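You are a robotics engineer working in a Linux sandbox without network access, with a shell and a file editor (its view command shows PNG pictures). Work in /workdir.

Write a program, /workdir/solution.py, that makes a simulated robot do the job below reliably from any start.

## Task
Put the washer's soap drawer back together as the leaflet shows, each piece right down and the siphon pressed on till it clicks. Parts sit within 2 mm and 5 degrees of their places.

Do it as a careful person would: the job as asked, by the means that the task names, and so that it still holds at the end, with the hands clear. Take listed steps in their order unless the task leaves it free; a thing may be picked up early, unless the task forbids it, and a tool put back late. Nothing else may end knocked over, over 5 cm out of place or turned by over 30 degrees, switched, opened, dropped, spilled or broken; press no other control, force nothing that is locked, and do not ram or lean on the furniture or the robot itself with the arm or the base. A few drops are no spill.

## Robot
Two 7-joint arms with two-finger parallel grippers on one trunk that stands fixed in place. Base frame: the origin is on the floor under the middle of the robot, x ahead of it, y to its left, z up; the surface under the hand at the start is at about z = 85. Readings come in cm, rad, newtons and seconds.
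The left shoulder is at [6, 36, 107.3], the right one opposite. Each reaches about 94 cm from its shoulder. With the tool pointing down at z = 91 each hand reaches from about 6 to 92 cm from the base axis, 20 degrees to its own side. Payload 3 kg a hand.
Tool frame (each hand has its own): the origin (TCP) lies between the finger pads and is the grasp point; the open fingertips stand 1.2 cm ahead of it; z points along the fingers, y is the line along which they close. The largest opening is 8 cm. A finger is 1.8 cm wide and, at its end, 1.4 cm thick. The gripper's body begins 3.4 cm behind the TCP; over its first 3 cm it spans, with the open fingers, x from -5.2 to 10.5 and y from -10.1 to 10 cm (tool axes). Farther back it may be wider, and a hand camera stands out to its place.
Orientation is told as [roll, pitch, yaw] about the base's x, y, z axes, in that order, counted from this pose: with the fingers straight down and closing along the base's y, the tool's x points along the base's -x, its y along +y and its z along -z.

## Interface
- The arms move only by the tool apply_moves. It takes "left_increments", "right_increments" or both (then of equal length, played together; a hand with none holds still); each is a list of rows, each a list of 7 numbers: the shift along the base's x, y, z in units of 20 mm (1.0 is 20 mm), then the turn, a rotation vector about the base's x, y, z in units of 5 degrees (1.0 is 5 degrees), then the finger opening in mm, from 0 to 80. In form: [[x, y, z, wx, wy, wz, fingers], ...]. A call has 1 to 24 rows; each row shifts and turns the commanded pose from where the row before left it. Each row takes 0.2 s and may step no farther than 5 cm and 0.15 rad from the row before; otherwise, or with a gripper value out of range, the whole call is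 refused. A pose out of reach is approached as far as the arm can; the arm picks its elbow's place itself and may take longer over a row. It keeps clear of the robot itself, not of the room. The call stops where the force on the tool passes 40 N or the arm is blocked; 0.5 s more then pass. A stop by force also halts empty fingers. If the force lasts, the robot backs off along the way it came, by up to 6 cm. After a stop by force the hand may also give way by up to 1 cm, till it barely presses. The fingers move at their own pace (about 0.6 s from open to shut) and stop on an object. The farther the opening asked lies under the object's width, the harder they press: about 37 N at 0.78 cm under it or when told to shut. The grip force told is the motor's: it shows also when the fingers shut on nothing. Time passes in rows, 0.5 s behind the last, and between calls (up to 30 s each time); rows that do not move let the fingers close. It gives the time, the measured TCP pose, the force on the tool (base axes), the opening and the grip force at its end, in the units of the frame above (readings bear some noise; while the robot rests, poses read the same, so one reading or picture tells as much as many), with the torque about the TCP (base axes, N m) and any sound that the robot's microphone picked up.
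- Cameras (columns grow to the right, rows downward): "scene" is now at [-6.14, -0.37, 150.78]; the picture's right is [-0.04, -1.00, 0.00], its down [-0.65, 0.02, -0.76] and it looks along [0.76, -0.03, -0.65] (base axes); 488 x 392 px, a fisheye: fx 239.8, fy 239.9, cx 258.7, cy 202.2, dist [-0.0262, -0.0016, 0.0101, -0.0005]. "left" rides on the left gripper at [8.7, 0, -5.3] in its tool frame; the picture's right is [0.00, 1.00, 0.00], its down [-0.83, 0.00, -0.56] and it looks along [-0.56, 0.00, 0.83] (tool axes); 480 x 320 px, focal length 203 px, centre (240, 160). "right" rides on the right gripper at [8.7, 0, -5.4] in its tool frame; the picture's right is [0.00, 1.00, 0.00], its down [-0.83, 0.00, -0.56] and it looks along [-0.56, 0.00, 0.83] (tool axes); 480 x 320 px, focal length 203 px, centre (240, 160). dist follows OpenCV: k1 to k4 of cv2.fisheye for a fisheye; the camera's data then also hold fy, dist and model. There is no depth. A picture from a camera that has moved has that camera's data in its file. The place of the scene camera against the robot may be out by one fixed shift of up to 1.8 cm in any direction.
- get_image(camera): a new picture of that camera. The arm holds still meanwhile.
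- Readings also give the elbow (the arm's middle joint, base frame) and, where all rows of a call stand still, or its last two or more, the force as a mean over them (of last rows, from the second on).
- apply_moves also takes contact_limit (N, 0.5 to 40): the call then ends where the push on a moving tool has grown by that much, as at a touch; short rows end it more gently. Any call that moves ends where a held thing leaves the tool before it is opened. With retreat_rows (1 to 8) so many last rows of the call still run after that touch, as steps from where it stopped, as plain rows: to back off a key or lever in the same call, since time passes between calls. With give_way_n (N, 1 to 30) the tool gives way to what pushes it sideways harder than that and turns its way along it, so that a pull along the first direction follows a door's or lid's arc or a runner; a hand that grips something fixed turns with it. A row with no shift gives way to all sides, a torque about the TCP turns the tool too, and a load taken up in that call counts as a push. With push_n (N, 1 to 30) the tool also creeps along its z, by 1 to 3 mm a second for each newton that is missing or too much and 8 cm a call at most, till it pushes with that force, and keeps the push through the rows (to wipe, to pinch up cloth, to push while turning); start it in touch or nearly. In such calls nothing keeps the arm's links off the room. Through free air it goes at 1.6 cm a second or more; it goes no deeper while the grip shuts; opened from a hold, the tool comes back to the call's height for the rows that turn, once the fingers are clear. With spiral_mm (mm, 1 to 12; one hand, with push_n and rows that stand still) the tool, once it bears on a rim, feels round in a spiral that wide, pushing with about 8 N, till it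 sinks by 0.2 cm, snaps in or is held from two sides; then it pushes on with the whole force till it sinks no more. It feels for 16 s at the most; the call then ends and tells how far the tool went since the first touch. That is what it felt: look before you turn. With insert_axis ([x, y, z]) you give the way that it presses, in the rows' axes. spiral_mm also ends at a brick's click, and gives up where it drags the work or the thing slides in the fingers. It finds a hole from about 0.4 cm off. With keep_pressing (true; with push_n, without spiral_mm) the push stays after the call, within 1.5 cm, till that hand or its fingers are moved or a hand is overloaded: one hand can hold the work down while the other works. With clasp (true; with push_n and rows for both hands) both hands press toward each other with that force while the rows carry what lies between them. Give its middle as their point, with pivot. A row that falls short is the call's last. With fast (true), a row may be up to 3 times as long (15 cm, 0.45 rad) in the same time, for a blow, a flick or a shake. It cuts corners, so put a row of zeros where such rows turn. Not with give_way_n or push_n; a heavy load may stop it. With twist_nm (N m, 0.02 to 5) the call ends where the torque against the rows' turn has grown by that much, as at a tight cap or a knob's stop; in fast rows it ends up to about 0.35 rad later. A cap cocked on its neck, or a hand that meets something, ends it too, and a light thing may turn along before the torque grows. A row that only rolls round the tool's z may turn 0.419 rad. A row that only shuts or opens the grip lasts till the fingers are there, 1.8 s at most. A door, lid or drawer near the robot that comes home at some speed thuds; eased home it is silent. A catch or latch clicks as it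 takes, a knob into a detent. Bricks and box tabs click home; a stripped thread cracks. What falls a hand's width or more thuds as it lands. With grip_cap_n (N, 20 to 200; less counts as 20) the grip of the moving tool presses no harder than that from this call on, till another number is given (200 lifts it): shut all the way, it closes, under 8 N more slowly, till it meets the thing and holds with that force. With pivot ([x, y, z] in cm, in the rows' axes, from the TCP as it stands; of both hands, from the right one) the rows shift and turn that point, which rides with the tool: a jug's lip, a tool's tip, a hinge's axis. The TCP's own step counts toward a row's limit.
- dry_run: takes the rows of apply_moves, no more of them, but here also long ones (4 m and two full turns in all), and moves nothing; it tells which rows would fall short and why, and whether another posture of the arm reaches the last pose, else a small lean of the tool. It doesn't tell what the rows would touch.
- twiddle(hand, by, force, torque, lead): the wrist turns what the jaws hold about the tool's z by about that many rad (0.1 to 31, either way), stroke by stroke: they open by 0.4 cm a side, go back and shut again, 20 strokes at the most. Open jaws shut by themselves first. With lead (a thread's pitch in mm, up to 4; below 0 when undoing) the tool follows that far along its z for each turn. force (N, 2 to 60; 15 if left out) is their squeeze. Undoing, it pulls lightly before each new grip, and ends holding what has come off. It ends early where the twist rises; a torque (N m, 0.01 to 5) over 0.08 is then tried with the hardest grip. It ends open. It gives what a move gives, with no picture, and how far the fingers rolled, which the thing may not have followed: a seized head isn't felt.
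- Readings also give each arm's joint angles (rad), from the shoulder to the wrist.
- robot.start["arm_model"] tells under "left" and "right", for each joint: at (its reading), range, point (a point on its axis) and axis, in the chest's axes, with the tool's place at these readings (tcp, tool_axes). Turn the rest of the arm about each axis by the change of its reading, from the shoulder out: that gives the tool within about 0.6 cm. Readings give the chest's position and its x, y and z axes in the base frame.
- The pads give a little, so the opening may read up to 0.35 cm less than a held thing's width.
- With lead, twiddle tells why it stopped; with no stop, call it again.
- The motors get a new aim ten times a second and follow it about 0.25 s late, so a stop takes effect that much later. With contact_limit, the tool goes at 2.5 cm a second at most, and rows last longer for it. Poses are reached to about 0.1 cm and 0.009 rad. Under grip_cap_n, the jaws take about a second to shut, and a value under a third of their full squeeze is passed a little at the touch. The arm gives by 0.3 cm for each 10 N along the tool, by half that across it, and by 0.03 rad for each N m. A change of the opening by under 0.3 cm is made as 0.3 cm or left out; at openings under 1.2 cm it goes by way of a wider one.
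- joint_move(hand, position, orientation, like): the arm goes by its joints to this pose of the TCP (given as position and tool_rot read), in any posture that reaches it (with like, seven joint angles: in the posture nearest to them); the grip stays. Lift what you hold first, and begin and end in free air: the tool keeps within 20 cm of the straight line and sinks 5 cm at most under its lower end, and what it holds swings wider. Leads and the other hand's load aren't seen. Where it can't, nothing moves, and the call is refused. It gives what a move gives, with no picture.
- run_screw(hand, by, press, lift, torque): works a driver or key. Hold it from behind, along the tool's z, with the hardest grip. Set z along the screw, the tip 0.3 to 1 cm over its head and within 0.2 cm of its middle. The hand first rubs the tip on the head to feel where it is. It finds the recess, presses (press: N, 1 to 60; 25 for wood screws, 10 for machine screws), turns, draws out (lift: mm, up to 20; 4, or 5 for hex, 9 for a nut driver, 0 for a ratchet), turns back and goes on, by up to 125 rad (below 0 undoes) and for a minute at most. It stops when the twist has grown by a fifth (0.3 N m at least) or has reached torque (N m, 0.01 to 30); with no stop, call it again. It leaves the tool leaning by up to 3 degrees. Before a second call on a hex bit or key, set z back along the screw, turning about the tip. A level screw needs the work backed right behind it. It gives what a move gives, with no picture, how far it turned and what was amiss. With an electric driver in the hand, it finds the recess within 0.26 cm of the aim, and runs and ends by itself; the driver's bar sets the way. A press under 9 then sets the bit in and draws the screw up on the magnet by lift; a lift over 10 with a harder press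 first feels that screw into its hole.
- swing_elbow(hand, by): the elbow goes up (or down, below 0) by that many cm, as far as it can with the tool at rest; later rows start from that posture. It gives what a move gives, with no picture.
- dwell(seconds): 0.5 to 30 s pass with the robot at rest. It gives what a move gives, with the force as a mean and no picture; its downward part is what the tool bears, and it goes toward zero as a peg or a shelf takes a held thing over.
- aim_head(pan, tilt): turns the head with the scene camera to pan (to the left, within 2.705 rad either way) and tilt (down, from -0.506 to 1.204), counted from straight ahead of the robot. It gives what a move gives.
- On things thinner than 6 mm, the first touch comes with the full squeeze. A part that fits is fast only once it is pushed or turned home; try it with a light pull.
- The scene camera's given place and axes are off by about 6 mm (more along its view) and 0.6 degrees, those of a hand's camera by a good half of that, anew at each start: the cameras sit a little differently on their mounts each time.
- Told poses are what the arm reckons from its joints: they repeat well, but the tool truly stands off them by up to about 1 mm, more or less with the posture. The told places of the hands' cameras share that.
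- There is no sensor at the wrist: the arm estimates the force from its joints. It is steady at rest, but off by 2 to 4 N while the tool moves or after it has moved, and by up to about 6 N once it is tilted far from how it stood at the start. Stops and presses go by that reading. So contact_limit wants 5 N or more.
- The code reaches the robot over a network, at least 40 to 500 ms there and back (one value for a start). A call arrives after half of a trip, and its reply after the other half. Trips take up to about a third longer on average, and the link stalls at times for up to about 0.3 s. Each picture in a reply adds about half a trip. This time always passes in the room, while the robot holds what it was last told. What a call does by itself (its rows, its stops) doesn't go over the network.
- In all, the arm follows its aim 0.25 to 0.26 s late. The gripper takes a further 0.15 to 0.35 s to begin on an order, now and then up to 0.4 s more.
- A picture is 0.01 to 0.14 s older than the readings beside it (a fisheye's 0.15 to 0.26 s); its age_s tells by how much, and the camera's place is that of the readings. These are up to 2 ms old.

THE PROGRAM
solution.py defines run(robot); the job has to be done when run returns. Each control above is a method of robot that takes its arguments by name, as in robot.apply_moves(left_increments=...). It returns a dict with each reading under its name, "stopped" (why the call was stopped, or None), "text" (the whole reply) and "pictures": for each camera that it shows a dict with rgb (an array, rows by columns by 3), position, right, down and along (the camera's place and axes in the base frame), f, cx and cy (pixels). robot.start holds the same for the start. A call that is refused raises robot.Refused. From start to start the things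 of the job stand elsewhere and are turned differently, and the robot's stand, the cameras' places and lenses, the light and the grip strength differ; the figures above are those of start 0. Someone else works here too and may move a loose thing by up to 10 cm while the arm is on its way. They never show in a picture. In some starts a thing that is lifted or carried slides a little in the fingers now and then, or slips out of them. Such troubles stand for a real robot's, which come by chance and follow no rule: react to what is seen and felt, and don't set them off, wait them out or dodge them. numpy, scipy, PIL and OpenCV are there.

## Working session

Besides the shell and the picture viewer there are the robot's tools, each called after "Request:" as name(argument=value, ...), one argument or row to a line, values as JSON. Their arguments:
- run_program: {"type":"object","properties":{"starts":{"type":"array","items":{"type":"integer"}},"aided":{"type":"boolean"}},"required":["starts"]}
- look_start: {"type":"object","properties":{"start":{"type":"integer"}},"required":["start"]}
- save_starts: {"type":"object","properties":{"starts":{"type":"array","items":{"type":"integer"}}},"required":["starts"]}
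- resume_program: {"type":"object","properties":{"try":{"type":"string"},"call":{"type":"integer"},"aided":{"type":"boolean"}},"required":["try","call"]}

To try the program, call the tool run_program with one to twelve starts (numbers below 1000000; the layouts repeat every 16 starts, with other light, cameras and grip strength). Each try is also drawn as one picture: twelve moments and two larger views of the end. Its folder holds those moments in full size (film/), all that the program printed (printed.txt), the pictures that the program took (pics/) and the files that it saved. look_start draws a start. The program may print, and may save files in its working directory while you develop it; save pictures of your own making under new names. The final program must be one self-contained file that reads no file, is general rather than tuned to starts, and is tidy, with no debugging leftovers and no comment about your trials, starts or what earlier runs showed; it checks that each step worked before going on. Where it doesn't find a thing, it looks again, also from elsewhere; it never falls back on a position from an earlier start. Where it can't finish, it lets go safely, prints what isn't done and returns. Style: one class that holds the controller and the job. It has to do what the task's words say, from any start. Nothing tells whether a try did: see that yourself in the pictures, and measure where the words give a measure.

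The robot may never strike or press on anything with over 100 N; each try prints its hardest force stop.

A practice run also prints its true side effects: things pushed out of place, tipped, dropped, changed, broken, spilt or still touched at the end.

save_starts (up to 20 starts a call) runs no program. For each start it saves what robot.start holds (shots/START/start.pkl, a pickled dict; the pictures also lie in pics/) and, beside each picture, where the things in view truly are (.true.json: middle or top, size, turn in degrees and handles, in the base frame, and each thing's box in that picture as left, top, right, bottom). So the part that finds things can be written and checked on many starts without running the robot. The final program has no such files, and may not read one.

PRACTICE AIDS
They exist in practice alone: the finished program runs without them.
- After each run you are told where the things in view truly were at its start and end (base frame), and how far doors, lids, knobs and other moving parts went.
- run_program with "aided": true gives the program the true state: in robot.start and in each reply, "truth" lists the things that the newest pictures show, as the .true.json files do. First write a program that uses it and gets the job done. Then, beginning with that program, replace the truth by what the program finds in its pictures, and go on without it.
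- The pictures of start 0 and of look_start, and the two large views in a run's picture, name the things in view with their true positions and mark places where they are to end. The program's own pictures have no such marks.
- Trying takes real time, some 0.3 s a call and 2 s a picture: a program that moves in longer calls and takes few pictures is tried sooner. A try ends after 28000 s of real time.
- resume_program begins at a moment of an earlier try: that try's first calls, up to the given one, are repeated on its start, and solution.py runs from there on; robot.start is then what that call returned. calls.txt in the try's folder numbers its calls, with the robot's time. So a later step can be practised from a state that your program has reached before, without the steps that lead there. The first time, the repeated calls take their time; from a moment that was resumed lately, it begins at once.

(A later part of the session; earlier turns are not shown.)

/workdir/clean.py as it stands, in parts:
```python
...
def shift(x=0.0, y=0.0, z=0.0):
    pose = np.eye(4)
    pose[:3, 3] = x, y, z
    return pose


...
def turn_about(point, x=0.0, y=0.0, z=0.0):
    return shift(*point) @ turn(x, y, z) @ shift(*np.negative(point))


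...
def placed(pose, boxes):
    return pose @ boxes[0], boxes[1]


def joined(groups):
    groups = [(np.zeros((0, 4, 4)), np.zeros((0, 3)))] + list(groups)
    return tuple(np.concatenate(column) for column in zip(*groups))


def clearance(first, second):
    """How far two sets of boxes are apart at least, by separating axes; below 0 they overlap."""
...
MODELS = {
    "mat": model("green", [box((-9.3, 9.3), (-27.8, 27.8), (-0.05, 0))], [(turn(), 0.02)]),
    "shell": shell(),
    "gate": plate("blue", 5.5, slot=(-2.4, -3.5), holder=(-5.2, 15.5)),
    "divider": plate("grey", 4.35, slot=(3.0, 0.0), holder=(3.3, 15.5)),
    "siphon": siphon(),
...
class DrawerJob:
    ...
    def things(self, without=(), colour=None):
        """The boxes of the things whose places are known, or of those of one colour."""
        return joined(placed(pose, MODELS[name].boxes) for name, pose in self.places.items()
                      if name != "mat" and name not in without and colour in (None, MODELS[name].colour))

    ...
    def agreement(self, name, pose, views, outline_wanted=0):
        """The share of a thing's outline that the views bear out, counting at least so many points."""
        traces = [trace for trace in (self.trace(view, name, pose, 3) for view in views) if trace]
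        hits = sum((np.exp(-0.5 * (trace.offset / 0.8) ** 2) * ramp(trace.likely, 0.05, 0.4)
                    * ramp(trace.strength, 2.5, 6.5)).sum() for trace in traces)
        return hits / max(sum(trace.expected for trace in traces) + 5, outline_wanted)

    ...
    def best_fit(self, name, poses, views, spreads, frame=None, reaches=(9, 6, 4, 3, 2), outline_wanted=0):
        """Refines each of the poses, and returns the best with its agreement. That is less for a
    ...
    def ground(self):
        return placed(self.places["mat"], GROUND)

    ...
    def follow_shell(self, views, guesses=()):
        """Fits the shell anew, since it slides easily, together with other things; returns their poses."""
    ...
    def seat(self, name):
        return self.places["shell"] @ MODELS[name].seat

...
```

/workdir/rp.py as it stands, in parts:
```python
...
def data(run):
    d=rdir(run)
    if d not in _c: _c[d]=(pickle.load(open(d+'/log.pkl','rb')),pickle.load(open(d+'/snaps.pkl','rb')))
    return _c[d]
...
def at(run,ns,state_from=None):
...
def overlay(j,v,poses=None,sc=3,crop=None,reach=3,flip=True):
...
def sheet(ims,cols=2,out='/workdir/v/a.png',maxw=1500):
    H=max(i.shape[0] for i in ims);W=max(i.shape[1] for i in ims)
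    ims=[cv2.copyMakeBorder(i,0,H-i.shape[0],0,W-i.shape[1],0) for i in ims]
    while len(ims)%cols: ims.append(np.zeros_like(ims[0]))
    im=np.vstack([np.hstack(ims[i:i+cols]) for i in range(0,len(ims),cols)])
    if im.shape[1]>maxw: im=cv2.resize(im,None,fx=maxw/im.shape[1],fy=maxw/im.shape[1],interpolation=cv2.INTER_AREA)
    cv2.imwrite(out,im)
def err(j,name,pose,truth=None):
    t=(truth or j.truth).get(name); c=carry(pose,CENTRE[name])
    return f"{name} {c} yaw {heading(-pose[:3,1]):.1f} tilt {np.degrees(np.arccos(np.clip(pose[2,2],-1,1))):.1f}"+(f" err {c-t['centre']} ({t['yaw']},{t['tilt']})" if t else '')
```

```bash
cd /workdir && cat rp.py; cat off.py; cat ed.py; cat src/dev.py; wc -l src/*.py
```

```text
"""offline access to a run: job,views = at(run, [call numbers]); job state is that of the LAST view"""
import pickle,cv2,numpy as np,glob,importlib
import clean as S
from clean import *
np.set_printoptions(precision=2,suppress=True,linewidth=200)
NAMES = {"liquid gate": "gate", "drawer divider": "divider", "softener siphon": "siphon", "softener cover": "cover","drawer front": "front", "soap drawer shell": "shell", "drawer kit board": "mat"}
CENTRE = {"gate": (0, 0, 3.3), "divider": (0, 0, 3.3), "siphon": (0, 0, 3.4), "cover": (0, 0, 1.25),"front": (0, -0.35, 3.5), "shell": (0, 0, 2.5), "mat": (0, 0, 0.15)}
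_c={}
def rdir(run): return '/workdir/runs/%03d_start%d'%run
def data(run):
    d=rdir(run)
    if d not in _c: _c[d]=(pickle.load(open(d+'/log.pkl','rb')),pickle.load(open(d+'/snaps.pkl','rb')))
    return _c[d]
def pics(run): return [(n,pickle.loads(b)[0]) for n,b in data(run)[1].items()]
def picfile(run,n):
    fs=sorted(glob.glob(rdir(run)+'/pics/*.png'),key=lambda f:int(f.split('/')[-1].split('_')[0]))
    fs=[f for f in fs if not f.split('/')[-1].startswith('000')]
    ks=list(data(run)[1]); return fs[len(fs)-len(ks)+ks.index(n)]
class R:
    Refused=ValueError
    def get_image(s,camera): return {'pictures':{camera:s.p}}
def at(run,ns,state_from=None):
    log,snaps=data(run); views=[]
    j=DrawerJob.__new__(DrawerJob); j.robot=R()
    last=pickle.loads(snaps[state_from or ns[-1]])
    for n in ns:
        cam,state,rd,truth=pickle.loads(snaps[n])
        j.site=None; vars(j).update(last[1]); j.state=rd; j.failed=Counter(j.failed)
        j.robot.p=dict(log[n][2]['pictures'][cam],rgb=cv2.imread(picfile(run,n))[...,::-1])
        v=j.take_view(cam); v.n=n; v.truth=truth; views.append(v)
    j.truth=truth
    return j,views
def overlay(j,v,poses=None,sc=3,crop=None,reach=3,flip=True):
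    im=cv2.resize(np.ascontiguousarray(v.picture['rgb'][...,::-1]),None,fx=sc,fy=sc,interpolation=cv2.INTER_CUBIC)
    allq=[]
    for name,pose in (poses if poses is not None else j.places).items():
        pts=j.outline(v,name,pose)[0]
        if not len(pts): continue
        q=j.project(v,pts)[0]; allq.append(q)
        t=j.trace(v,name,pose,reach)
        for p in t.pixels: cv2.circle(im,tuple(np.int32((p+.5)*sc*16-8)),24,(0,255,0),-1,cv2.LINE_AA,4)
        for p in q: cv2.circle(im,tuple(np.int32((p+.5)*sc*16-8)),20,(0,0,255),-1,cv2.LINE_AA,4)
    if crop and allq:
        q=np.vstack(allq); a=np.maximum((q.min(0)-crop)*sc,0).astype(int); b=((q.max(0)+crop)*sc).astype(int); im=im[a[1]:b[1],a[0]:b[0]]
    if flip and v.camera!='scene': im=np.ascontiguousarray(im[::-1,::-1])
    cv2.putText(im,f'{v.n}{v.camera[0]}',(4,14),0,.5,(0,255,255),1)
    return im
def sheet(ims,cols=2,out='/workdir/v/a.png',maxw=1500):
    H=max(i.shape[0] for i in ims);W=max(i.shape[1] for i in ims)
    ims=[cv2.copyMakeBorder(i,0,H-i.shape[0],0,W-i.shape[1],0) for i in ims]
    while len(ims)%cols: ims.append(np.zeros_like(ims[0]))
    im=np.vstack([np.hstack(ims[i:i+cols]) for i in range(0,len(ims),cols)])
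    if im.shape[1]>maxw: im=cv2.resize(im,None,fx=maxw/im.shape[1],fy=maxw/im.shape[1],interpolation=cv2.INTER_AREA)
    cv2.imwrite(out,im)
def err(j,name,pose,truth=None):
    t=(truth or j.truth).get(name); c=carry(pose,CENTRE[name])
    return f"{name} {c} yaw {heading(-pose[:3,1]):.1f} tilt {np.degrees(np.arccos(np.clip(pose[2,2],-1,1))):.1f}"+(f" err {c-t['centre']} ({t['yaw']},{t['tilt']})" if t else '')
"""views from the pictures of a clean run: j,views=load('021_start777772',['361_left','362_right'],gaps)"""
from rp import *
import json
def pic(d,f):
    p=json.load(open(f'runs/{d}/pics/{f}.json')); p['rgb']=cv2.imread(f'runs/{d}/pics/{f}.png')[...,::-1].copy()
    if 'f' not in p: print(p.keys())
    return p
def load(d,fs,gaps):
    st=dict(data((22,110))[0][0][2]); st['pictures']={h:pic(d,'000_'+h) for h in SIDES}
    r=R(); r.start=data((22,110))[0][0][2]; j=DrawerJob(r)
    tools={h:j.tool(h) for h in SIDES}
    for f in fs:
        h=f.split('_')[1]; tools[h]=j.told_camera(pic(d,f))@inverse(j.lens[h])
    j.tool=lambda h:tools[h]; j.gap=lambda h:gaps[h]
    views=[]
    for f in fs:
        h=f.split('_')[1]; r.p=pic(d,f); v=j.take_view(h); v.n=f; views.append(v)
    return j,views
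def sub(f,a,b,n=1):
    s=open(f).read()
    assert s.count(a)>=1,(f,a)
    assert n==0 or s.count(a)==n,(f,a,s.count(a))
    open(f,'w').write(s.replace(a,b))
def between(f,a,b,new):
    s=open(f).read(); i=s.index(a); j=s.index(b,i)
    open(f,'w').write(s[:i]+new+s[j:])
C='src/c_move.py'; D='src/d_job.py'; B='src/b_see.py'; A='src/a_geo.py'; V='src/dev.py'


# ======== DEV ONLY ========
import pickle, time, traceback
NAMES = {"liquid gate": "gate", "drawer divider": "divider", "softener siphon": "siphon", "softener cover": "cover",
         "drawer front": "front", "soap drawer shell": "shell", "drawer kit board": "mat"}
CENTRE = {"gate": (0, 0, 3.3), "divider": (0, 0, 3.3), "siphon": (0, 0, 3.4), "cover": (0, 0, 1.25),
          "front": (0, -0.35, 3.5), "shell": (0, 0, 2.5), "mat": (0, 0, 0.15)}
RESUME = None
np.set_printoptions(precision=2, suppress=True, linewidth=200)


class Recorder:
    def __init__(self, robot):
        self.r, self.start, self.Refused = robot, robot.start, robot.Refused
        self.log, self.truth, self.n, self.snaps = [("start", {}, robot.start)], {}, 0, {}

    def __getattr__(self, name):
        def call(**k):
            o = getattr(self.r, name)(**k)
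            self.n += 1
            self.log.append((name, k, o))
            for t in o.get("truth") or []:
                if t["name"] in NAMES:
                    self.truth[NAMES[t["name"]]] = dict(t, n=self.n)
            if name == "dry_run" and "short" in o["text"]:
                print("   dry:", o["text"][:160].replace("\n", " "))
            if name == "apply_moves":
                extra = [l for l in o["text"].split("\n") if l.split(":")[0].split("_")[0] not in
                         ("time", "left", "right", "chest position", "chest axes", "head pan, tilt") and "allow a turn" not in l and l.strip()]
                h = "left" if "left_increments" in k else "right"
                if extra or "contact_limit" in k:
                    print(f"   #{self.n} {h} {o[h + '_position']} F{o[h + '_force']} gap {o[h + '_finger_gap']}", " | ".join(extra)[:170])
            return o
        return call


class Dev(DrawerJob):
    def versus(self, name, pose=None):
        pose = self.places.get(name) if pose is None else pose
        if pose is None:
            return f"{name}: unknown"
        c, t = carry(pose, CENTRE[name]), self.robot.truth.get(name)
        s = f"{name} {c} yaw {heading(-pose[:3, 1]):.1f} tilt {np.degrees(np.arccos(np.clip(pose[2, 2], -1, 1))):.1f}"
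        if t:
            s += f" | err {c - t['centre']} yaw {t['yaw']} tilt {t['tilt']} age {self.robot.n - t['n']}"
        return s

    def take_view(self, camera):
        view = super().take_view(camera)
        view.n = self.robot.n
        state = {k: v for k, v in vars(self).items() if k not in ("robot", "state", "survey")}
        self.robot.snaps[view.n] = pickle.dumps((camera, state, dict(self.state, pictures=None), dict(self.robot.truth)))
        return view

    def best_fit(self, name, poses, views, *a, **k):
        pose, agreement = super().best_fit(name, poses, views, *a, **k)
        print(f"   #{self.robot.n} fit {len(poses)}x{len(views)} {agreement:.2f}", self.versus(name, pose) if pose is not None else name)
        return pose, agreement

    def calibrate(self, views):
        super().calibrate(views)
        print("  mounts", {h: np.r_[e[:3], np.degrees(e[3:])] for h, e in self.mount_error.items()}, self.gain)
        for name in self.places:
            print("    ", self.versus(name), f"{self.agreement(name, self.places[name], views):.2f}")

    def measure_hold(self, views, with_shell):
        before = self.held.grasp.pose
        super().measure_hold(views, with_shell)
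        d = inverse(self.held.grasp.pose) @ before
        print("   hold change", d[:3, 3], np.degrees(rotation_vector(d)), "|", self.versus(self.held.name))
        if with_shell:
            print("        ", self.versus("shell"), f"{self.agreement('shell', self.places['shell'], views):.2f}")

    def pick(self, way):
        print(f"#{self.robot.n} t={self.state['time']:.0f} PICK {way.name} {way.hand} cost {way.cost:.1f} open {way.opening:.1f} w {way.grasp.width}",
              self.posture(way.hand, self.places[way.name] @ way.grasp.pose), "in piece", way.grasp.pose[:3, 3], way.grasp.pose[:3, 2])
        super().pick(way)

    def hand_over(self, second, meeting):
        print(f"#{self.robot.n} t={self.state['time']:.0f} HANDOVER", self.posture(self.held.hand, meeting @ self.held.grasp.pose),
              self.posture(OTHER[self.held.hand], meeting @ second.pose))
        super().hand_over(second, meeting)

    def insert(self, seat, opening):
        if STAGE and self.held.name == "front" and not hasattr(self, "staged"):
            self.staged, hand = True, self.held.hand
            print(f"#{self.robot.n} t={self.state['time']:.0f} CHAOS drop front at staged")
            self.park(OTHER[hand])
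            self.go(hand, self.places["mat"] @ shift(0, 11.2, 2.0) @ turn(x=-30) @ self.held.grasp.pose)
            self.set_fingers(hand, 4.0)
            self.move(hand, shift(z=5) @ self.aim[hand])
            self.set_fingers(hand, 0.0)
            self.play(hand, [self.aim[hand]] * 3)
        print(f"#{self.robot.n} t={self.state['time']:.0f} INSERT {self.held.name} {self.held.hand}", self.posture(self.held.hand, self.seat(self.held.name) @ seat @ self.held.grasp.pose), opening, f'tilt {np.degrees(np.arccos(min(seat[2,2],1))):.0f}')
        super().insert(seat, opening)

    def lower(self, hand, home, slack):
        n = self.robot.n
        r = super().lower(hand, home, slack)
        print(f"#{self.robot.n} LOWERED {r} calls {self.robot.n - n} off", (self.tool(hand) - home)[:3, 3])
        return r

    def lay_aside(self, *a, **k):
        print(f"#{self.robot.n} t={self.state['time']:.0f} ASIDE {self.held.name}")
        super().lay_aside(*a, **k)

    def slide(self, way):
        print(f"#{self.robot.n} t={self.state['time']:.0f} SLIDE {way.name} {way.hand} {way.slide} pressed {way.touch.pressed} open {way.touch.width}",
              self.posture(way.hand, way.touch.pose))
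        super().slide(way)

    def untwist(self, hand):
        print(f"#{self.robot.n} t={self.state['time']:.0f} UNTWIST {hand}", np.degrees(self.state[f"{hand}_joint angles"]))
        super().untwist(hand)
        print("   now", np.degrees(self.state[f"{hand}_joint angles"]), self.state["text"][-200:].replace("\n", " "))

    def move(self, hand, goal, step=3.0):
        poses = self.between(hand, self.aim[hand], goal, step, eased=True)
        length = np.linalg.norm((goal - self.aim[hand])[:3, 3])
        if not hasattr(self, "dice"):
            self.dice, self.drops = np.random.default_rng(int(abs(self.robot.start["head pan, tilt"][0]) * 1e4)), []
        if (self.load(hand) and self.drops.count(self.held.name) < 1 and len(self.drops) < 3
                and self.dice.random() < CHAOS * length / 40):
            self.drops.append(self.held.name)
            self.play(hand, poses[:self.dice.integers(1, len(poses) + 1)])
            print(f"#{self.robot.n} t={self.state['time']:.0f} CHAOS drop {self.held.name} at", carry(inverse(self.places["mat"]), self.middle(self.held.name)))
            self.set_fingers(hand, min(self.held.grasp.width + 1.2, 8))
            self.play(hand, [self.aim[hand]] * 3)
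            self.set_fingers(hand, 0.0)
            self.play(hand, [self.aim[hand]] * 3)
        super().move(hand, goal, step)

    def search(self, name):
        print(f"#{self.robot.n} t={self.state['time']:.0f} SEARCH {name}")
        super().search(name)


def run(robot):
    import builtins
    rec = Recorder(robot)
    t0 = time.process_time()
    out, told = open("dev.txt", "w"), []

    def both(*a, **k):
        builtins.print(*a, file=out, flush=True)
        line = " ".join(map(str, a))
        if not line.startswith(("#", " ")) and line not in told:
            told.append(line)
            builtins.print(f"[{rec.n}]", line[:110] if "Traceback" not in line else line)
    globals()["print"] = both
    try:
        if RESUME:
            import base64
            rec.start, (cam, state, readings, rec.truth), rec.n = pickle.loads(base64.b64decode(RESUME))
            rec.log += rec.log[:1] * rec.n
            job = Dev(rec)
            vars(job).update(state, state=readings, failed=Counter(), survey=lambda *a: None, site=state.get("site", state["places"]["mat"]))
            job.run()
        else:
            Dev(rec).run()
    except Exception:
        print(traceback.format_exc())
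    print("cpu", round(time.process_time() - t0), "calls", rec.n, "pictures", sum(l[0] == "get_image" for l in rec.log))
    if True:
        pickle.dump(rec.snaps, open("snaps.pkl", "wb"))
        slim = [(n, k, dict(o, pictures={c: dict(p, rgb=None) for c, p in (o.get("pictures") or {}).items()})) for n, k, o in rec.log]
        pickle.dump(slim, open("log.pkl", "wb"))
   423 src/a_geo.py
   336 src/b_see.py
   265 src/c_move.py
   677 src/d_job.py
   168 src/dev.py
  1869 total
```

```bash
cd /workdir && cat src/c_move.py; cat > q1.py <<'E'
from rp import *
j,vs=at((25,107),[301,305,309],state_from=316)
print(list(data((25,107))[1])[-30:])
ims=[overlay(j,v,{'front':j.places['front']},sc=4,crop=30) for v in vs]
j2,v2=at((25,107),[316])
ims.append(overlay(j2,v2[0],{'front':j2.places['front']},sc=3,crop=30))
sheet(ims)
E
python3 q1.py
```

```text
    # ------------------------------------------------------------------------ arms

    def tool(self, hand):
        pose = shift(*self.state[f"{hand}_position"])
        pose[:3, :3] = Rotation.from_euler("xyz", self.state[f"{hand}_tool_rot"]).as_matrix()
        return pose @ DOWN

    def gap(self, hand):
        return self.state[f"{hand}_finger_gap"]

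    def load(self, hand):
        return self.held if self.held and self.held.hand == hand else None

    def easy_yaw(self, hand, pose):
        """The tool's yaw with the wrist's last joint in the middle of its range."""
        return heading(pose[:3, 3] - self.shoulder[hand]) - 45 * SIDES[hand]

    def posture(self, hand, pose):
        """A tool pose as its position, its lean, and a yaw that does not pass the wrist's stop."""
        axis = np.cross(pose[:3, 2], Z)
        lean = unit(axis) * np.degrees(np.arctan2(np.linalg.norm(axis), -pose[2, 2]))
        yaw, easy = heading(-(turn(*-lean) @ pose)[:3, 0]), self.easy_yaw(hand, pose)
        return np.r_[pose[:3, 3], lean[:2], easy + wrapped(yaw - easy)]

    def wrist(self, hand, pose):
        flange = carry(pose, -20.7 * Z)
        inward = self.shoulder[hand] - flange
        return flange + 8.8 * unit(inward - (inward @ pose[:3, 2]) * pose[:3, 2])

    def strain(self, hand, pose, reserve=1.0):
        """How awkward a pose is for the arm; infinite if it is out of reach. Plans keep a reserve."""
        stretch = np.linalg.norm(self.wrist(hand, pose) - self.shoulder[hand])
        if not 22 + 3 * reserve < stretch < 71.4 - reserve or pose[2, 2] > 0.4 - 0.2 * reserve:
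            return np.inf
        wound = abs(self.posture(hand, pose)[5] - self.easy_yaw(hand, pose))
        if wound > 178 - 16 * reserve:
            return np.inf
        return (1.5 * ramp(stretch, 66, 70.5) + ramp(stretch, 42, 30) + 2 * ramp(wound, 90, 165)
                + 3 * (1 + pose[2, 2]))

    @staticmethod
    def body(pose, gap, load=None):
        """The boxes of a hand and of what it carries."""
        carried = [placed(pose @ inverse(load.grasp.pose), MODELS[load.name].boxes)] if load else []
        return joined([hand_boxes(pose, gap)] + carried)

    def forearm(self, hand, pose):
        wrist = self.wrist(hand, pose)
        back = unit(self.shoulder[hand] + 25 * Z - wrist)
        return axes(unit(np.cross(Z, back)), back, wrist + 13 * back)[None], np.array([[5.5, 5.5, 19]])

    def arm(self, hand, pose):
        """The boxes of a hand as it is now, and of its forearm, at a pose."""
        return joined([self.body(pose, self.gap(hand), self.load(hand)), self.forearm(hand, pose)])

    def ground(self):
        return placed(self.places["mat"], GROUND)

    def obstacles(self, without=()):
        return joined([self.beside_board(LEAFLET), self.beside_board(KEEP_OUT),
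                       placed(self.places["mat"], HOLDERS), self.things(without)])

    def all_round(self, hand):
        """All that a moving hand has to keep clear of."""
        load, other = self.load(hand), OTHER[hand]
        return joined([self.obstacles([load.name] if load else []), self.ground(),
                       self.arm(other, self.tool(other))])

    def height(self, pose, gap, load=None):
        """How high the lowest part of a hand or its load is over the mat."""
        frames, halves = self.body(pose, gap, load)
        return (frames[:, 2, 3] - (abs(frames[:, 2, :3]) * halves).sum(1)).min() - self.places["mat"][2, 3]

    def lifted(self, pose, gap, load=None, height=PASSING_HEIGHT):
        """The pose raised, if need be, to a height: as a rule one that passes over anything on the board."""
        return shift(z=max(height - self.height(pose, gap, load), 0)) @ pose

    def between(self, hand, start, end, step, eased=False):
        """Poses that lead from start to end, about step cm or 2 * step degrees apart."""
        start, end = self.posture(hand, start), self.posture(hand, end)
        change = end - start
        length = max(np.linalg.norm(change[:3]), (np.linalg.norm(change[3:5]) + abs(change[5])) / 1.7)
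        count = int(length / step) + 1 + eased
        shares = np.arange(1, count + 1) / count
        if eased:
            shares = shares ** 2 * (3 - 2 * shares)
        return [shift(*six[:3]) @ turn(*six[3:5]) @ turn(z=six[5]) @ DOWN
                for six in start + shares[:, None] * change]

    def rows(self, hand, poses):
        steps = zip([self.aim[hand]] + poses, poses)
        return {f"{hand}_increments": [
            [*((end - start)[:3, 3] / 2).tolist(),
             *(np.degrees(rotation_vector(end @ inverse(start))) / 5).tolist(), 10.0 * self.opening[hand]]
            for start, end in steps]}

    def play(self, hand, poses, **options):
        """Leads a hand through poses, and returns why it stopped early, if it did."""
        for first in range(0, len(poses), 24):
            part = poses[first:first + 24]
            self.state = self.robot.apply_moves(**self.rows(hand, part), **options)
            self.clicked |= bool(self.held) and self.held.name == "siphon" and "snap" in self.state["text"]
            stopped = self.state["stopped"] or ("out of reach" if "out of reach" in self.state["text"] else None)
            lag = inverse(part[-1]) @ self.tool(hand)
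            share = 1.0 if stopped else 0.0 if "contact_limit" in options else 0.2
            self.aim[hand] = part[-1] @ twist(share * np.r_[lag[:3, 3], rotation_vector(lag)])
            self.check_hold()
            if stopped:
                return stopped
        return None

    def check_hold(self):
        """Follows the piece in the hand, and notices when it has gone."""
        if self.held:
            name, hand, grasp = self.held.name, self.held.hand, self.held.grasp
            self.places[name] = self.tool(hand) @ inverse(grasp.pose)
            if self.gap(hand) < 0.4 * grasp.width or "left the tool" in self.state["text"]:
                self.held = None
                self.lose(name)
                raise RuntimeError(f"the {name} has slipped out of the fingers")

    def lose(self, name):
        self.last_seen[name] = carry(self.places.pop(name), MODELS[name].middle)

    def move(self, hand, goal, step=3.0):
        """A straight move through free air."""
        stopped = self.play(hand, self.between(hand, self.aim[hand], goal, step, eased=True))
        if stopped:
            raise RuntimeError(f"the {hand} hand was stopped: {stopped}")

    def feel(self, hand, goal, step=0.4, limit=8):
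        """A slow straight move that ends at a touch; returns whether there was one."""
        return bool(self.play(hand, self.between(hand, self.aim[hand], goal, step), contact_limit=limit))

    def set_fingers(self, hand, opening):
        if opening != self.opening[hand]:
            self.opening[hand] = opening
            self.play(hand, [self.aim[hand]] * 4)

    def in_reach(self, hand, poses):
        poses = poses[::-1][::len(poses) // 24 + 1][::-1]
        return "fall short" not in self.robot.dry_run(**self.rows(hand, poses))["text"]

    def detours(self, hand, goal):
        """The corners of ways to a goal, up, over and down: the shortest first, but a load is kept
        low, and from over the open shell, out of which it could hardly be picked."""
        start, gap, load, ways = self.aim[hand], self.gap(hand), self.load(hand), {}
        levels = [(height, 0) for height in CARRYING_HEIGHTS if load] + [(PASSING_HEIGHT, rise) for rise in (0, 4, 9)]
        for back, side, (height, rise) in product((0, 7, 10, 14, 22), (0, -7, 7) if load else (0,), levels):
            first, last = (self.lifted(pose, gap, load, height) for pose in (start, goal))
            beside, lane = shift(y=side) @ last, max(first[0, 3], last[0, 3]) - back
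            drawn = [shift(min(lane - pose[0, 3], 0), 0, rise) @ pose for pose in (first, beside)]
            corners = [start]
            for corner in (first, *drawn, beside, last, goal):
                if not np.allclose(corner, corners[-1], atol=1e-3):
                    corners.append(corner)
            cost = 0.0
            for leg in zip(corners, corners[1:]):
                track = spread(*(corner[:3, 3] for corner in leg), 1.0)[0]
                cost += 3 + len(track)
                if load:
                    cost += 0.12 * len(track) * sum(self.height(corner, gap, load) for corner in leg)
                    cost += 10 * (abs(carry(inverse(self.places["shell"]), track)[:, :2]) < (8, 13)).all(1).sum()
            ways[np.round(corners, 2).tobytes()] = cost, corners
        return [corners for _, corners in sorted(ways.values(), key=lambda way: way[0])]

    def paths(self, hand, goal):
        """Those ways to a goal that are within reach and clear of things, the roomy ones first."""
        others, narrow = self.all_round(hand), []
        ends = [(pose[:3, 3], clearance(self.arm(hand, pose), others)) for pose in (self.aim[hand], goal)]
        for corners in self.detours(hand, goal) if ends[1][1] > -0.1 else ():
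            poses = [pose for leg in zip(corners, corners[1:]) for pose in self.between(hand, *leg, 2.5)]
            if any(self.strain(hand, pose, reserve=0) == np.inf for pose in poses):
                continue
            shortfall = 0.0
            for pose in poses:
                wanted = min(2.0, *(0.8 * room + 0.15 * np.linalg.norm(pose[:3, 3] - end) for end, room in ends))
                room = clearance(self.arm(hand, pose), others)
                too_narrow = room < min(0.5, ends[0][1] - 0.35, ends[1][1] - 0.35)
                shortfall = np.inf if too_narrow else max(shortfall, wanted - room)
                if too_narrow:
                    break
            if shortfall == 0:
                yield corners[1:], poses
            elif shortfall < np.inf:
                narrow.append((shortfall, corners[1:], poses))
        yield from (entry[1:] for entry in sorted(narrow, key=lambda entry: entry[0]))

    def travel(self, hand, goal):
        """Takes a hand to a pose by a free path; returns whether there was one."""
        for corners, poses in islice(self.paths(hand, goal), 3):
            if not poses or self.in_reach(hand, poses):
                for corner in corners:
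                    self.move(hand, corner, 2.2 if self.load(hand) else 3.0)
                return True
        return False

    def go(self, hand, goal):
        if not self.travel(hand, goal):
            raise RuntimeError(f"the {hand} hand has no free way")

    def park(self, hand):
        """Takes an empty hand out of the way."""
        x, y, z = self.places["mat"][:3, 3]
        goal = shift(min(x - 20, 48), y + 42 * SIDES[hand], z + 20) @ DOWN
        if np.linalg.norm(self.posture(hand, goal) - self.posture(hand, self.aim[hand])) > 4:
            self.go(hand, goal)

    def untwist(self, hand):
        """Brings an arm whose shoulder has wound up back to its first posture, high over the free table."""
        x, y, z = self.places["mat"][:3, 3]
        goal = shift(min(x - 18, 52), y + 36 * SIDES[hand], z + 26) @ DOWN
        self.failed[hand, "untwist"] += 1
        if not self.load(OTHER[hand]) or np.linalg.norm((self.tool(OTHER[hand]) - goal)[:3, 3]) < 32:
            self.park(OTHER[hand])
        self.go(hand, goal)
        self.state = self.robot.joint_move(hand=hand, position=goal[:3, 3].tolist(), orientation=[0, 0, 0],
                                           like=self.robot.start[f"{hand}_joint angles"])
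        self.aim[hand] = self.tool(hand)
        self.failed[hand, "untwist"] = 0
        self.check_hold()

    # ------------------------------------------------------------------------ looking

    def look(self, hand, points, distances, merit, room=3.0):
        """Takes a picture of points from the free viewpoint that has the most merit, if there is one.

        merit: a function of the direction and the distance of a view."""
        target, other, options = np.mean(points, axis=0), OTHER[hand], []
        for yaw, lean, distance in product(range(0, 360, 30), (25, 10, -5, -20, -35), distances):
            upright = turn(z=yaw) @ turn(y=lean) @ DOWN
            camera = upright @ self.lens[hand]
            pose = shift(*target - distance * camera[:3, 2] - camera[:3, 3]) @ upright
            effort = np.linalg.norm(self.posture(hand, pose) - self.posture(hand, self.aim[hand]))
            cost = 0.15 * self.strain(hand, pose) + effort / 1000 - merit(camera[:3, 2], distance)
            if cost < np.inf:
                options.append((cost, pose))
        others, tried = self.all_round(hand), 0
        screens = joined([hand_boxes(self.tool(other), self.gap(other)), self.beside_board(LEAFLET)])
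        for _, pose in sorted(options, key=lambda option: option[0]):
            eye = (pose @ self.lens[hand])[:3, 3]
            if (self.lifted(pose, self.gap(hand))[2, 3] - pose[2, 3] < 0.01
                    and in_the_way(screens, eye, np.array(points)).mean() < 0.35
                    and clearance(self.arm(hand, pose), others) > room):
                if self.travel(hand, pose):
                    return self.take_view(hand)
                tried += 1
                if tried > 5:
                    break
        return None

    def look_round(self, hand, target, count, distances, room=3.0):
        """Pictures of a place from directions that differ as much as they can."""
        views = []

        def merit(direction, distance):
            apart = [np.linalg.norm(direction - view.told[:3, 2]) for view in views]
            return 2 * min(apart + [0.9]) - distance / 30 - 3 * ramp(direction[2], -0.7, -0.2)

        self.park(OTHER[hand])
        self.set_fingers(hand, WIDE_OPEN)
        while len(views) < count and (view := self.look(hand, [target], distances, merit, room)):
            views.append(view)
        return views

[192, 193, 195, 196, 214, 218, 221, 228, 244, 245, 261, 264, 268, 275, 298, 301, 305, 309, 316, 335, 336, 354, 355, 375, 376, 378, 379, 423, 426, 429]
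```

View /workdir/v/a.png

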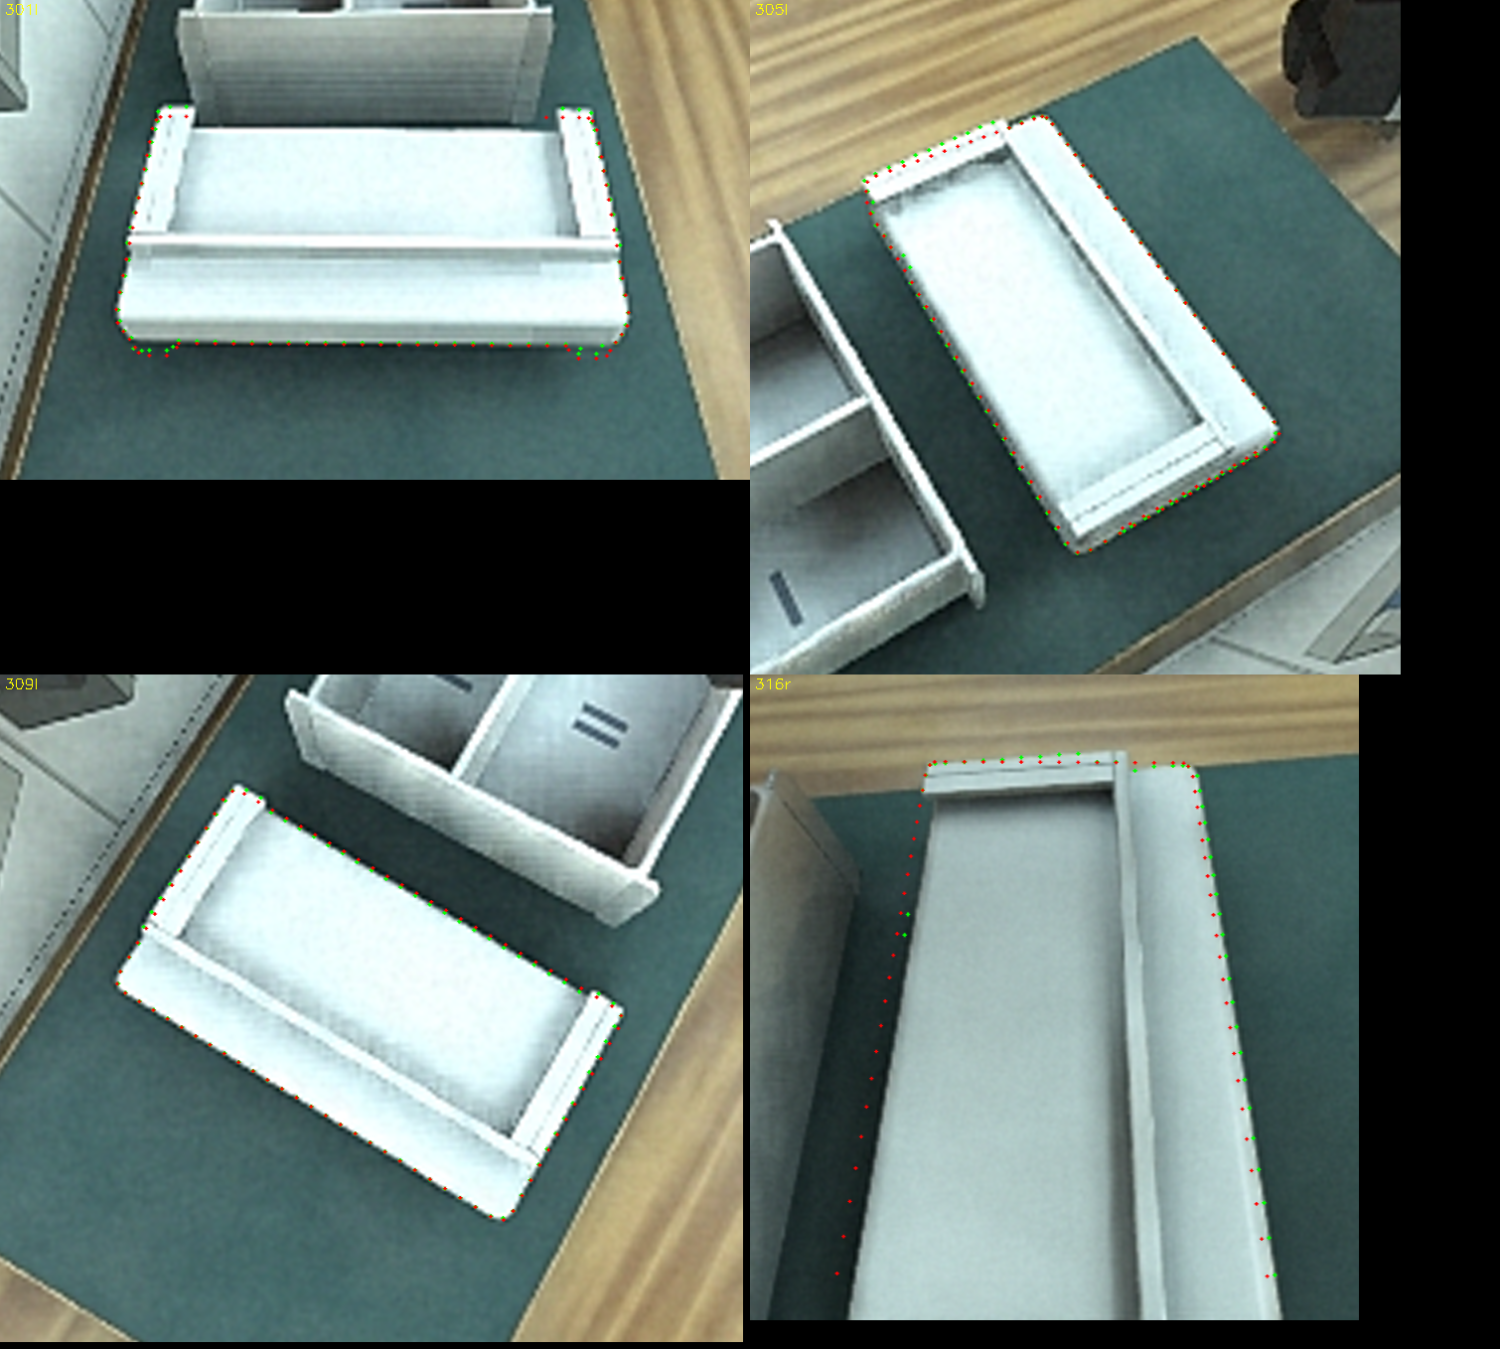

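```bash
cd /workdir && cat > q1.py <<'E'
from rp import *
j,vs=at((25,107),[298,301,305,309],state_from=316)
p=j.places.pop('front')
play=0.7,0.7,0.4,0.1,0.1,0.15
print(err(j,'front',p), j.agreement('front',p,vs))
for mid in (MODELS['front'].middle,(0,0,3.5),(0,-0.17,3.5)):
  for ax in (X,Y,Z):
    q,a=j.best_fit('front',[p@turn_about(mid,*180*ax)],vs,play,outline_wanted=60)
    boxes, supports = placed(q, MODELS['front'].boxes), joined([j.ground(), j.things(['front'])])
    print(mid,ax,round(a,2),round(j.agreement('front',q,vs),2),err(j,'front',q),clearance(boxes,j.ground()),clearance(boxes,supports))
E
python3 q1.py
```

```text
front [60.11 16.09 88.2 ] yaw -95.6 tilt 83.7 err [-0.19 -0.01 -0.4 ] (-90.0,90) 0.7716474182898636
[ 0.   -0.35  3.5 ] [1. 0. 0.] 0.61 0.89 front [60.09 16.13 88.7 ] yaw 61.9 tilt 90.7 err [-0.21  0.03  0.1 ] (-90.0,90) 1.3451464531756843 1.3451464531756843
[ 0.   -0.35  3.5 ] [0. 1. 0.] 0.69 0.79 front [60.11 16.09 88.19] yaw -95.2 tilt 95.5 err [-0.19 -0.01 -0.41] (-90.0,90) 0.7112244333087739 0.7112244333087739
[ 0.   -0.35  3.5 ] [0. 0. 1.] 0.49 0.78 front [60.1  16.13 88.69] yaw 47.5 tilt 89.6 err [-0.2   0.03  0.09] (-90.0,90) 1.3531311851323486 1.3531311851323486
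(0, 0, 3.5) [1. 0. 0.] 0.61 0.89 front [60.09 16.13 88.7 ] yaw 62.8 tilt 90.7 err [-0.21  0.03  0.1 ] (-90.0,90) 1.3461045143670016 1.3461045143670016
(0, 0, 3.5) [0. 1. 0.] 0.69 0.79 front [60.11 16.09 88.19] yaw -95.2 tilt 95.5 err [-0.19 -0.01 -0.41] (-90.0,90) 0.7112244333087739 0.7112244333087739
(0, 0, 3.5) [0. 0. 1.] 0.49 0.78 front [60.1  16.13 88.69] yaw 43.0 tilt 89.6 err [-0.2   0.03  0.09] (-90.0,90) 1.3531192774550094 1.3531192774550094
(0, -0.17, 3.5) [1. 0. 0.] 0.61 0.89 front [60.09 16.13 88.7 ] yaw 62.6 tilt 90.7 err [-0.21  0.03  0.1 ] (-90.0,90) 1.345270877188882 1.345270877188882
(0, -0.17, 3.5) [0. 1. 0.] 0.69 0.79 front [60.11 16.09 88.19] yaw -95.2 tilt 95.5 err [-0.19 -0.01 -0.41] (-90.0,90) 0.7112244333087739 0.7112244333087739
(0, -0.17, 3.5) [0. 0. 1.] 0.49 0.78 front [60.1  16.13 88.69] yaw 42.8 tilt 89.6 err [-0.2   0.03  0.09] (-90.0,90) 1.352637075904596 1.352637075904596
```

```bash
cd /workdir && cat > q1.py <<'E'
from rp import *
j,vs=at((25,107),[423,426,429])
j.follow_shell(vs)
s=j.seat('front'); j.places['front']=s
print(j.best_fit('front', [s], vs, (0.1, 0.1, 0.1, 0.01, 0.01, 0.01), reaches=(4, 3, 2))[1])
mid=MODELS['front'].middle
best=None
for ax in (X,Y,Z):
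  for dy in (0,.7):
    q,a=j.best_fit('front',[s@shift(y=dy)@turn_about(mid,*180*ax)],vs,(0.3, 0.3, 0.3, 0.08, 0.08, 0.05), reaches=(6, 4, 3, 2))
    print(ax,dy,round(a,2),err(j,'front',q))
ims=[overlay(j,v,{'front':s},sc=4,crop=20) for v in vs]
j,vs=at((25,111),list(data((25,111))[1])[-3:])
j.follow_shell(vs)
s=j.seat('front'); j.places['front']=s
print(j.best_fit('front', [s], vs, (0.1, 0.1, 0.1, 0.01, 0.01, 0.01), reaches=(4, 3, 2))[1])
for ax in (X,Y,Z):
  for dy in (0,.7):
    q,a=j.best_fit('front',[s@shift(y=dy)@turn_about(mid,*180*ax)],vs,(0.3, 0.3, 0.3, 0.08, 0.08, 0.05), reaches=(6, 4, 3, 2))
    print(ax,dy,round(a,2),err(j,'front',q))
ims+=[overlay(j,v,{'front':s},sc=4,crop=20) for v in vs]
sheet(ims,3)
E
python3 q1.py
```

```text
0.5267009203212077
[1. 0. 0.] 0 0.49 front [60.37 10.4  90.08] yaw 90.6 tilt 176.1 err [-0.23 -0.6   0.48] (90.0,180)
[1. 0. 0.] 0.7 0.8 front [60.37 10.98 89.65] yaw 90.7 tilt 179.8 err [-0.23 -0.02  0.05] (90.0,180)
[0. 1. 0.] 0 0.53 front [60.38 10.32 89.62] yaw -89.4 tilt 179.7 err [-0.22 -0.68  0.02] (90.0,180)
[0. 1. 0.] 0.7 0.4 front [60.22 10.93 89.58] yaw -89.3 tilt 177.9 err [-0.38 -0.07 -0.02] (90.0,180)
[0. 0. 1.] 0 0.45 front [60.37 10.49 90.19] yaw 90.3 tilt 0.5 err [-0.23 -0.51  0.59] (90.0,180)
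[0. 0. 1.] 0.7 0.7 front [60.38 10.95 89.62] yaw 90.6 tilt 0.9 err [-0.22 -0.05  0.02] (90.0,180)
0.8176308318379326
[1. 0. 0.] 0 0.41 front [65.5  10.52 90.12] yaw 91.8 tilt 176.5 err [-0.1   0.32  0.32] (-90.0,1)
[1. 0. 0.] 0.7 0.64 front [65.47 10.94 90.01] yaw 89.9 tilt 178.2 err [-0.13  0.74  0.21] (-90.0,1)
[0. 1. 0.] 0 0.78 front [65.48 10.26 90.04] yaw -90.0 tilt 178.7 err [-0.12  0.06  0.24] (-90.0,1)
[0. 1. 0.] 0.7 0.47 front [65.43 10.48 89.92] yaw -90.4 tilt 179.1 err [-0.17  0.28  0.12] (-90.0,1)
[0. 0. 1.] 0 0.37 front [65.53 10.55 90.21] yaw 91.2 tilt 2.6 err [-0.07  0.35  0.41] (-90.0,1)
[0. 0. 1.] 0.7 0.77 front [65.48 11.01 90.03] yaw 89.9 tilt 0.5 err [-0.12  0.81  0.23] (-90.0,1)
```

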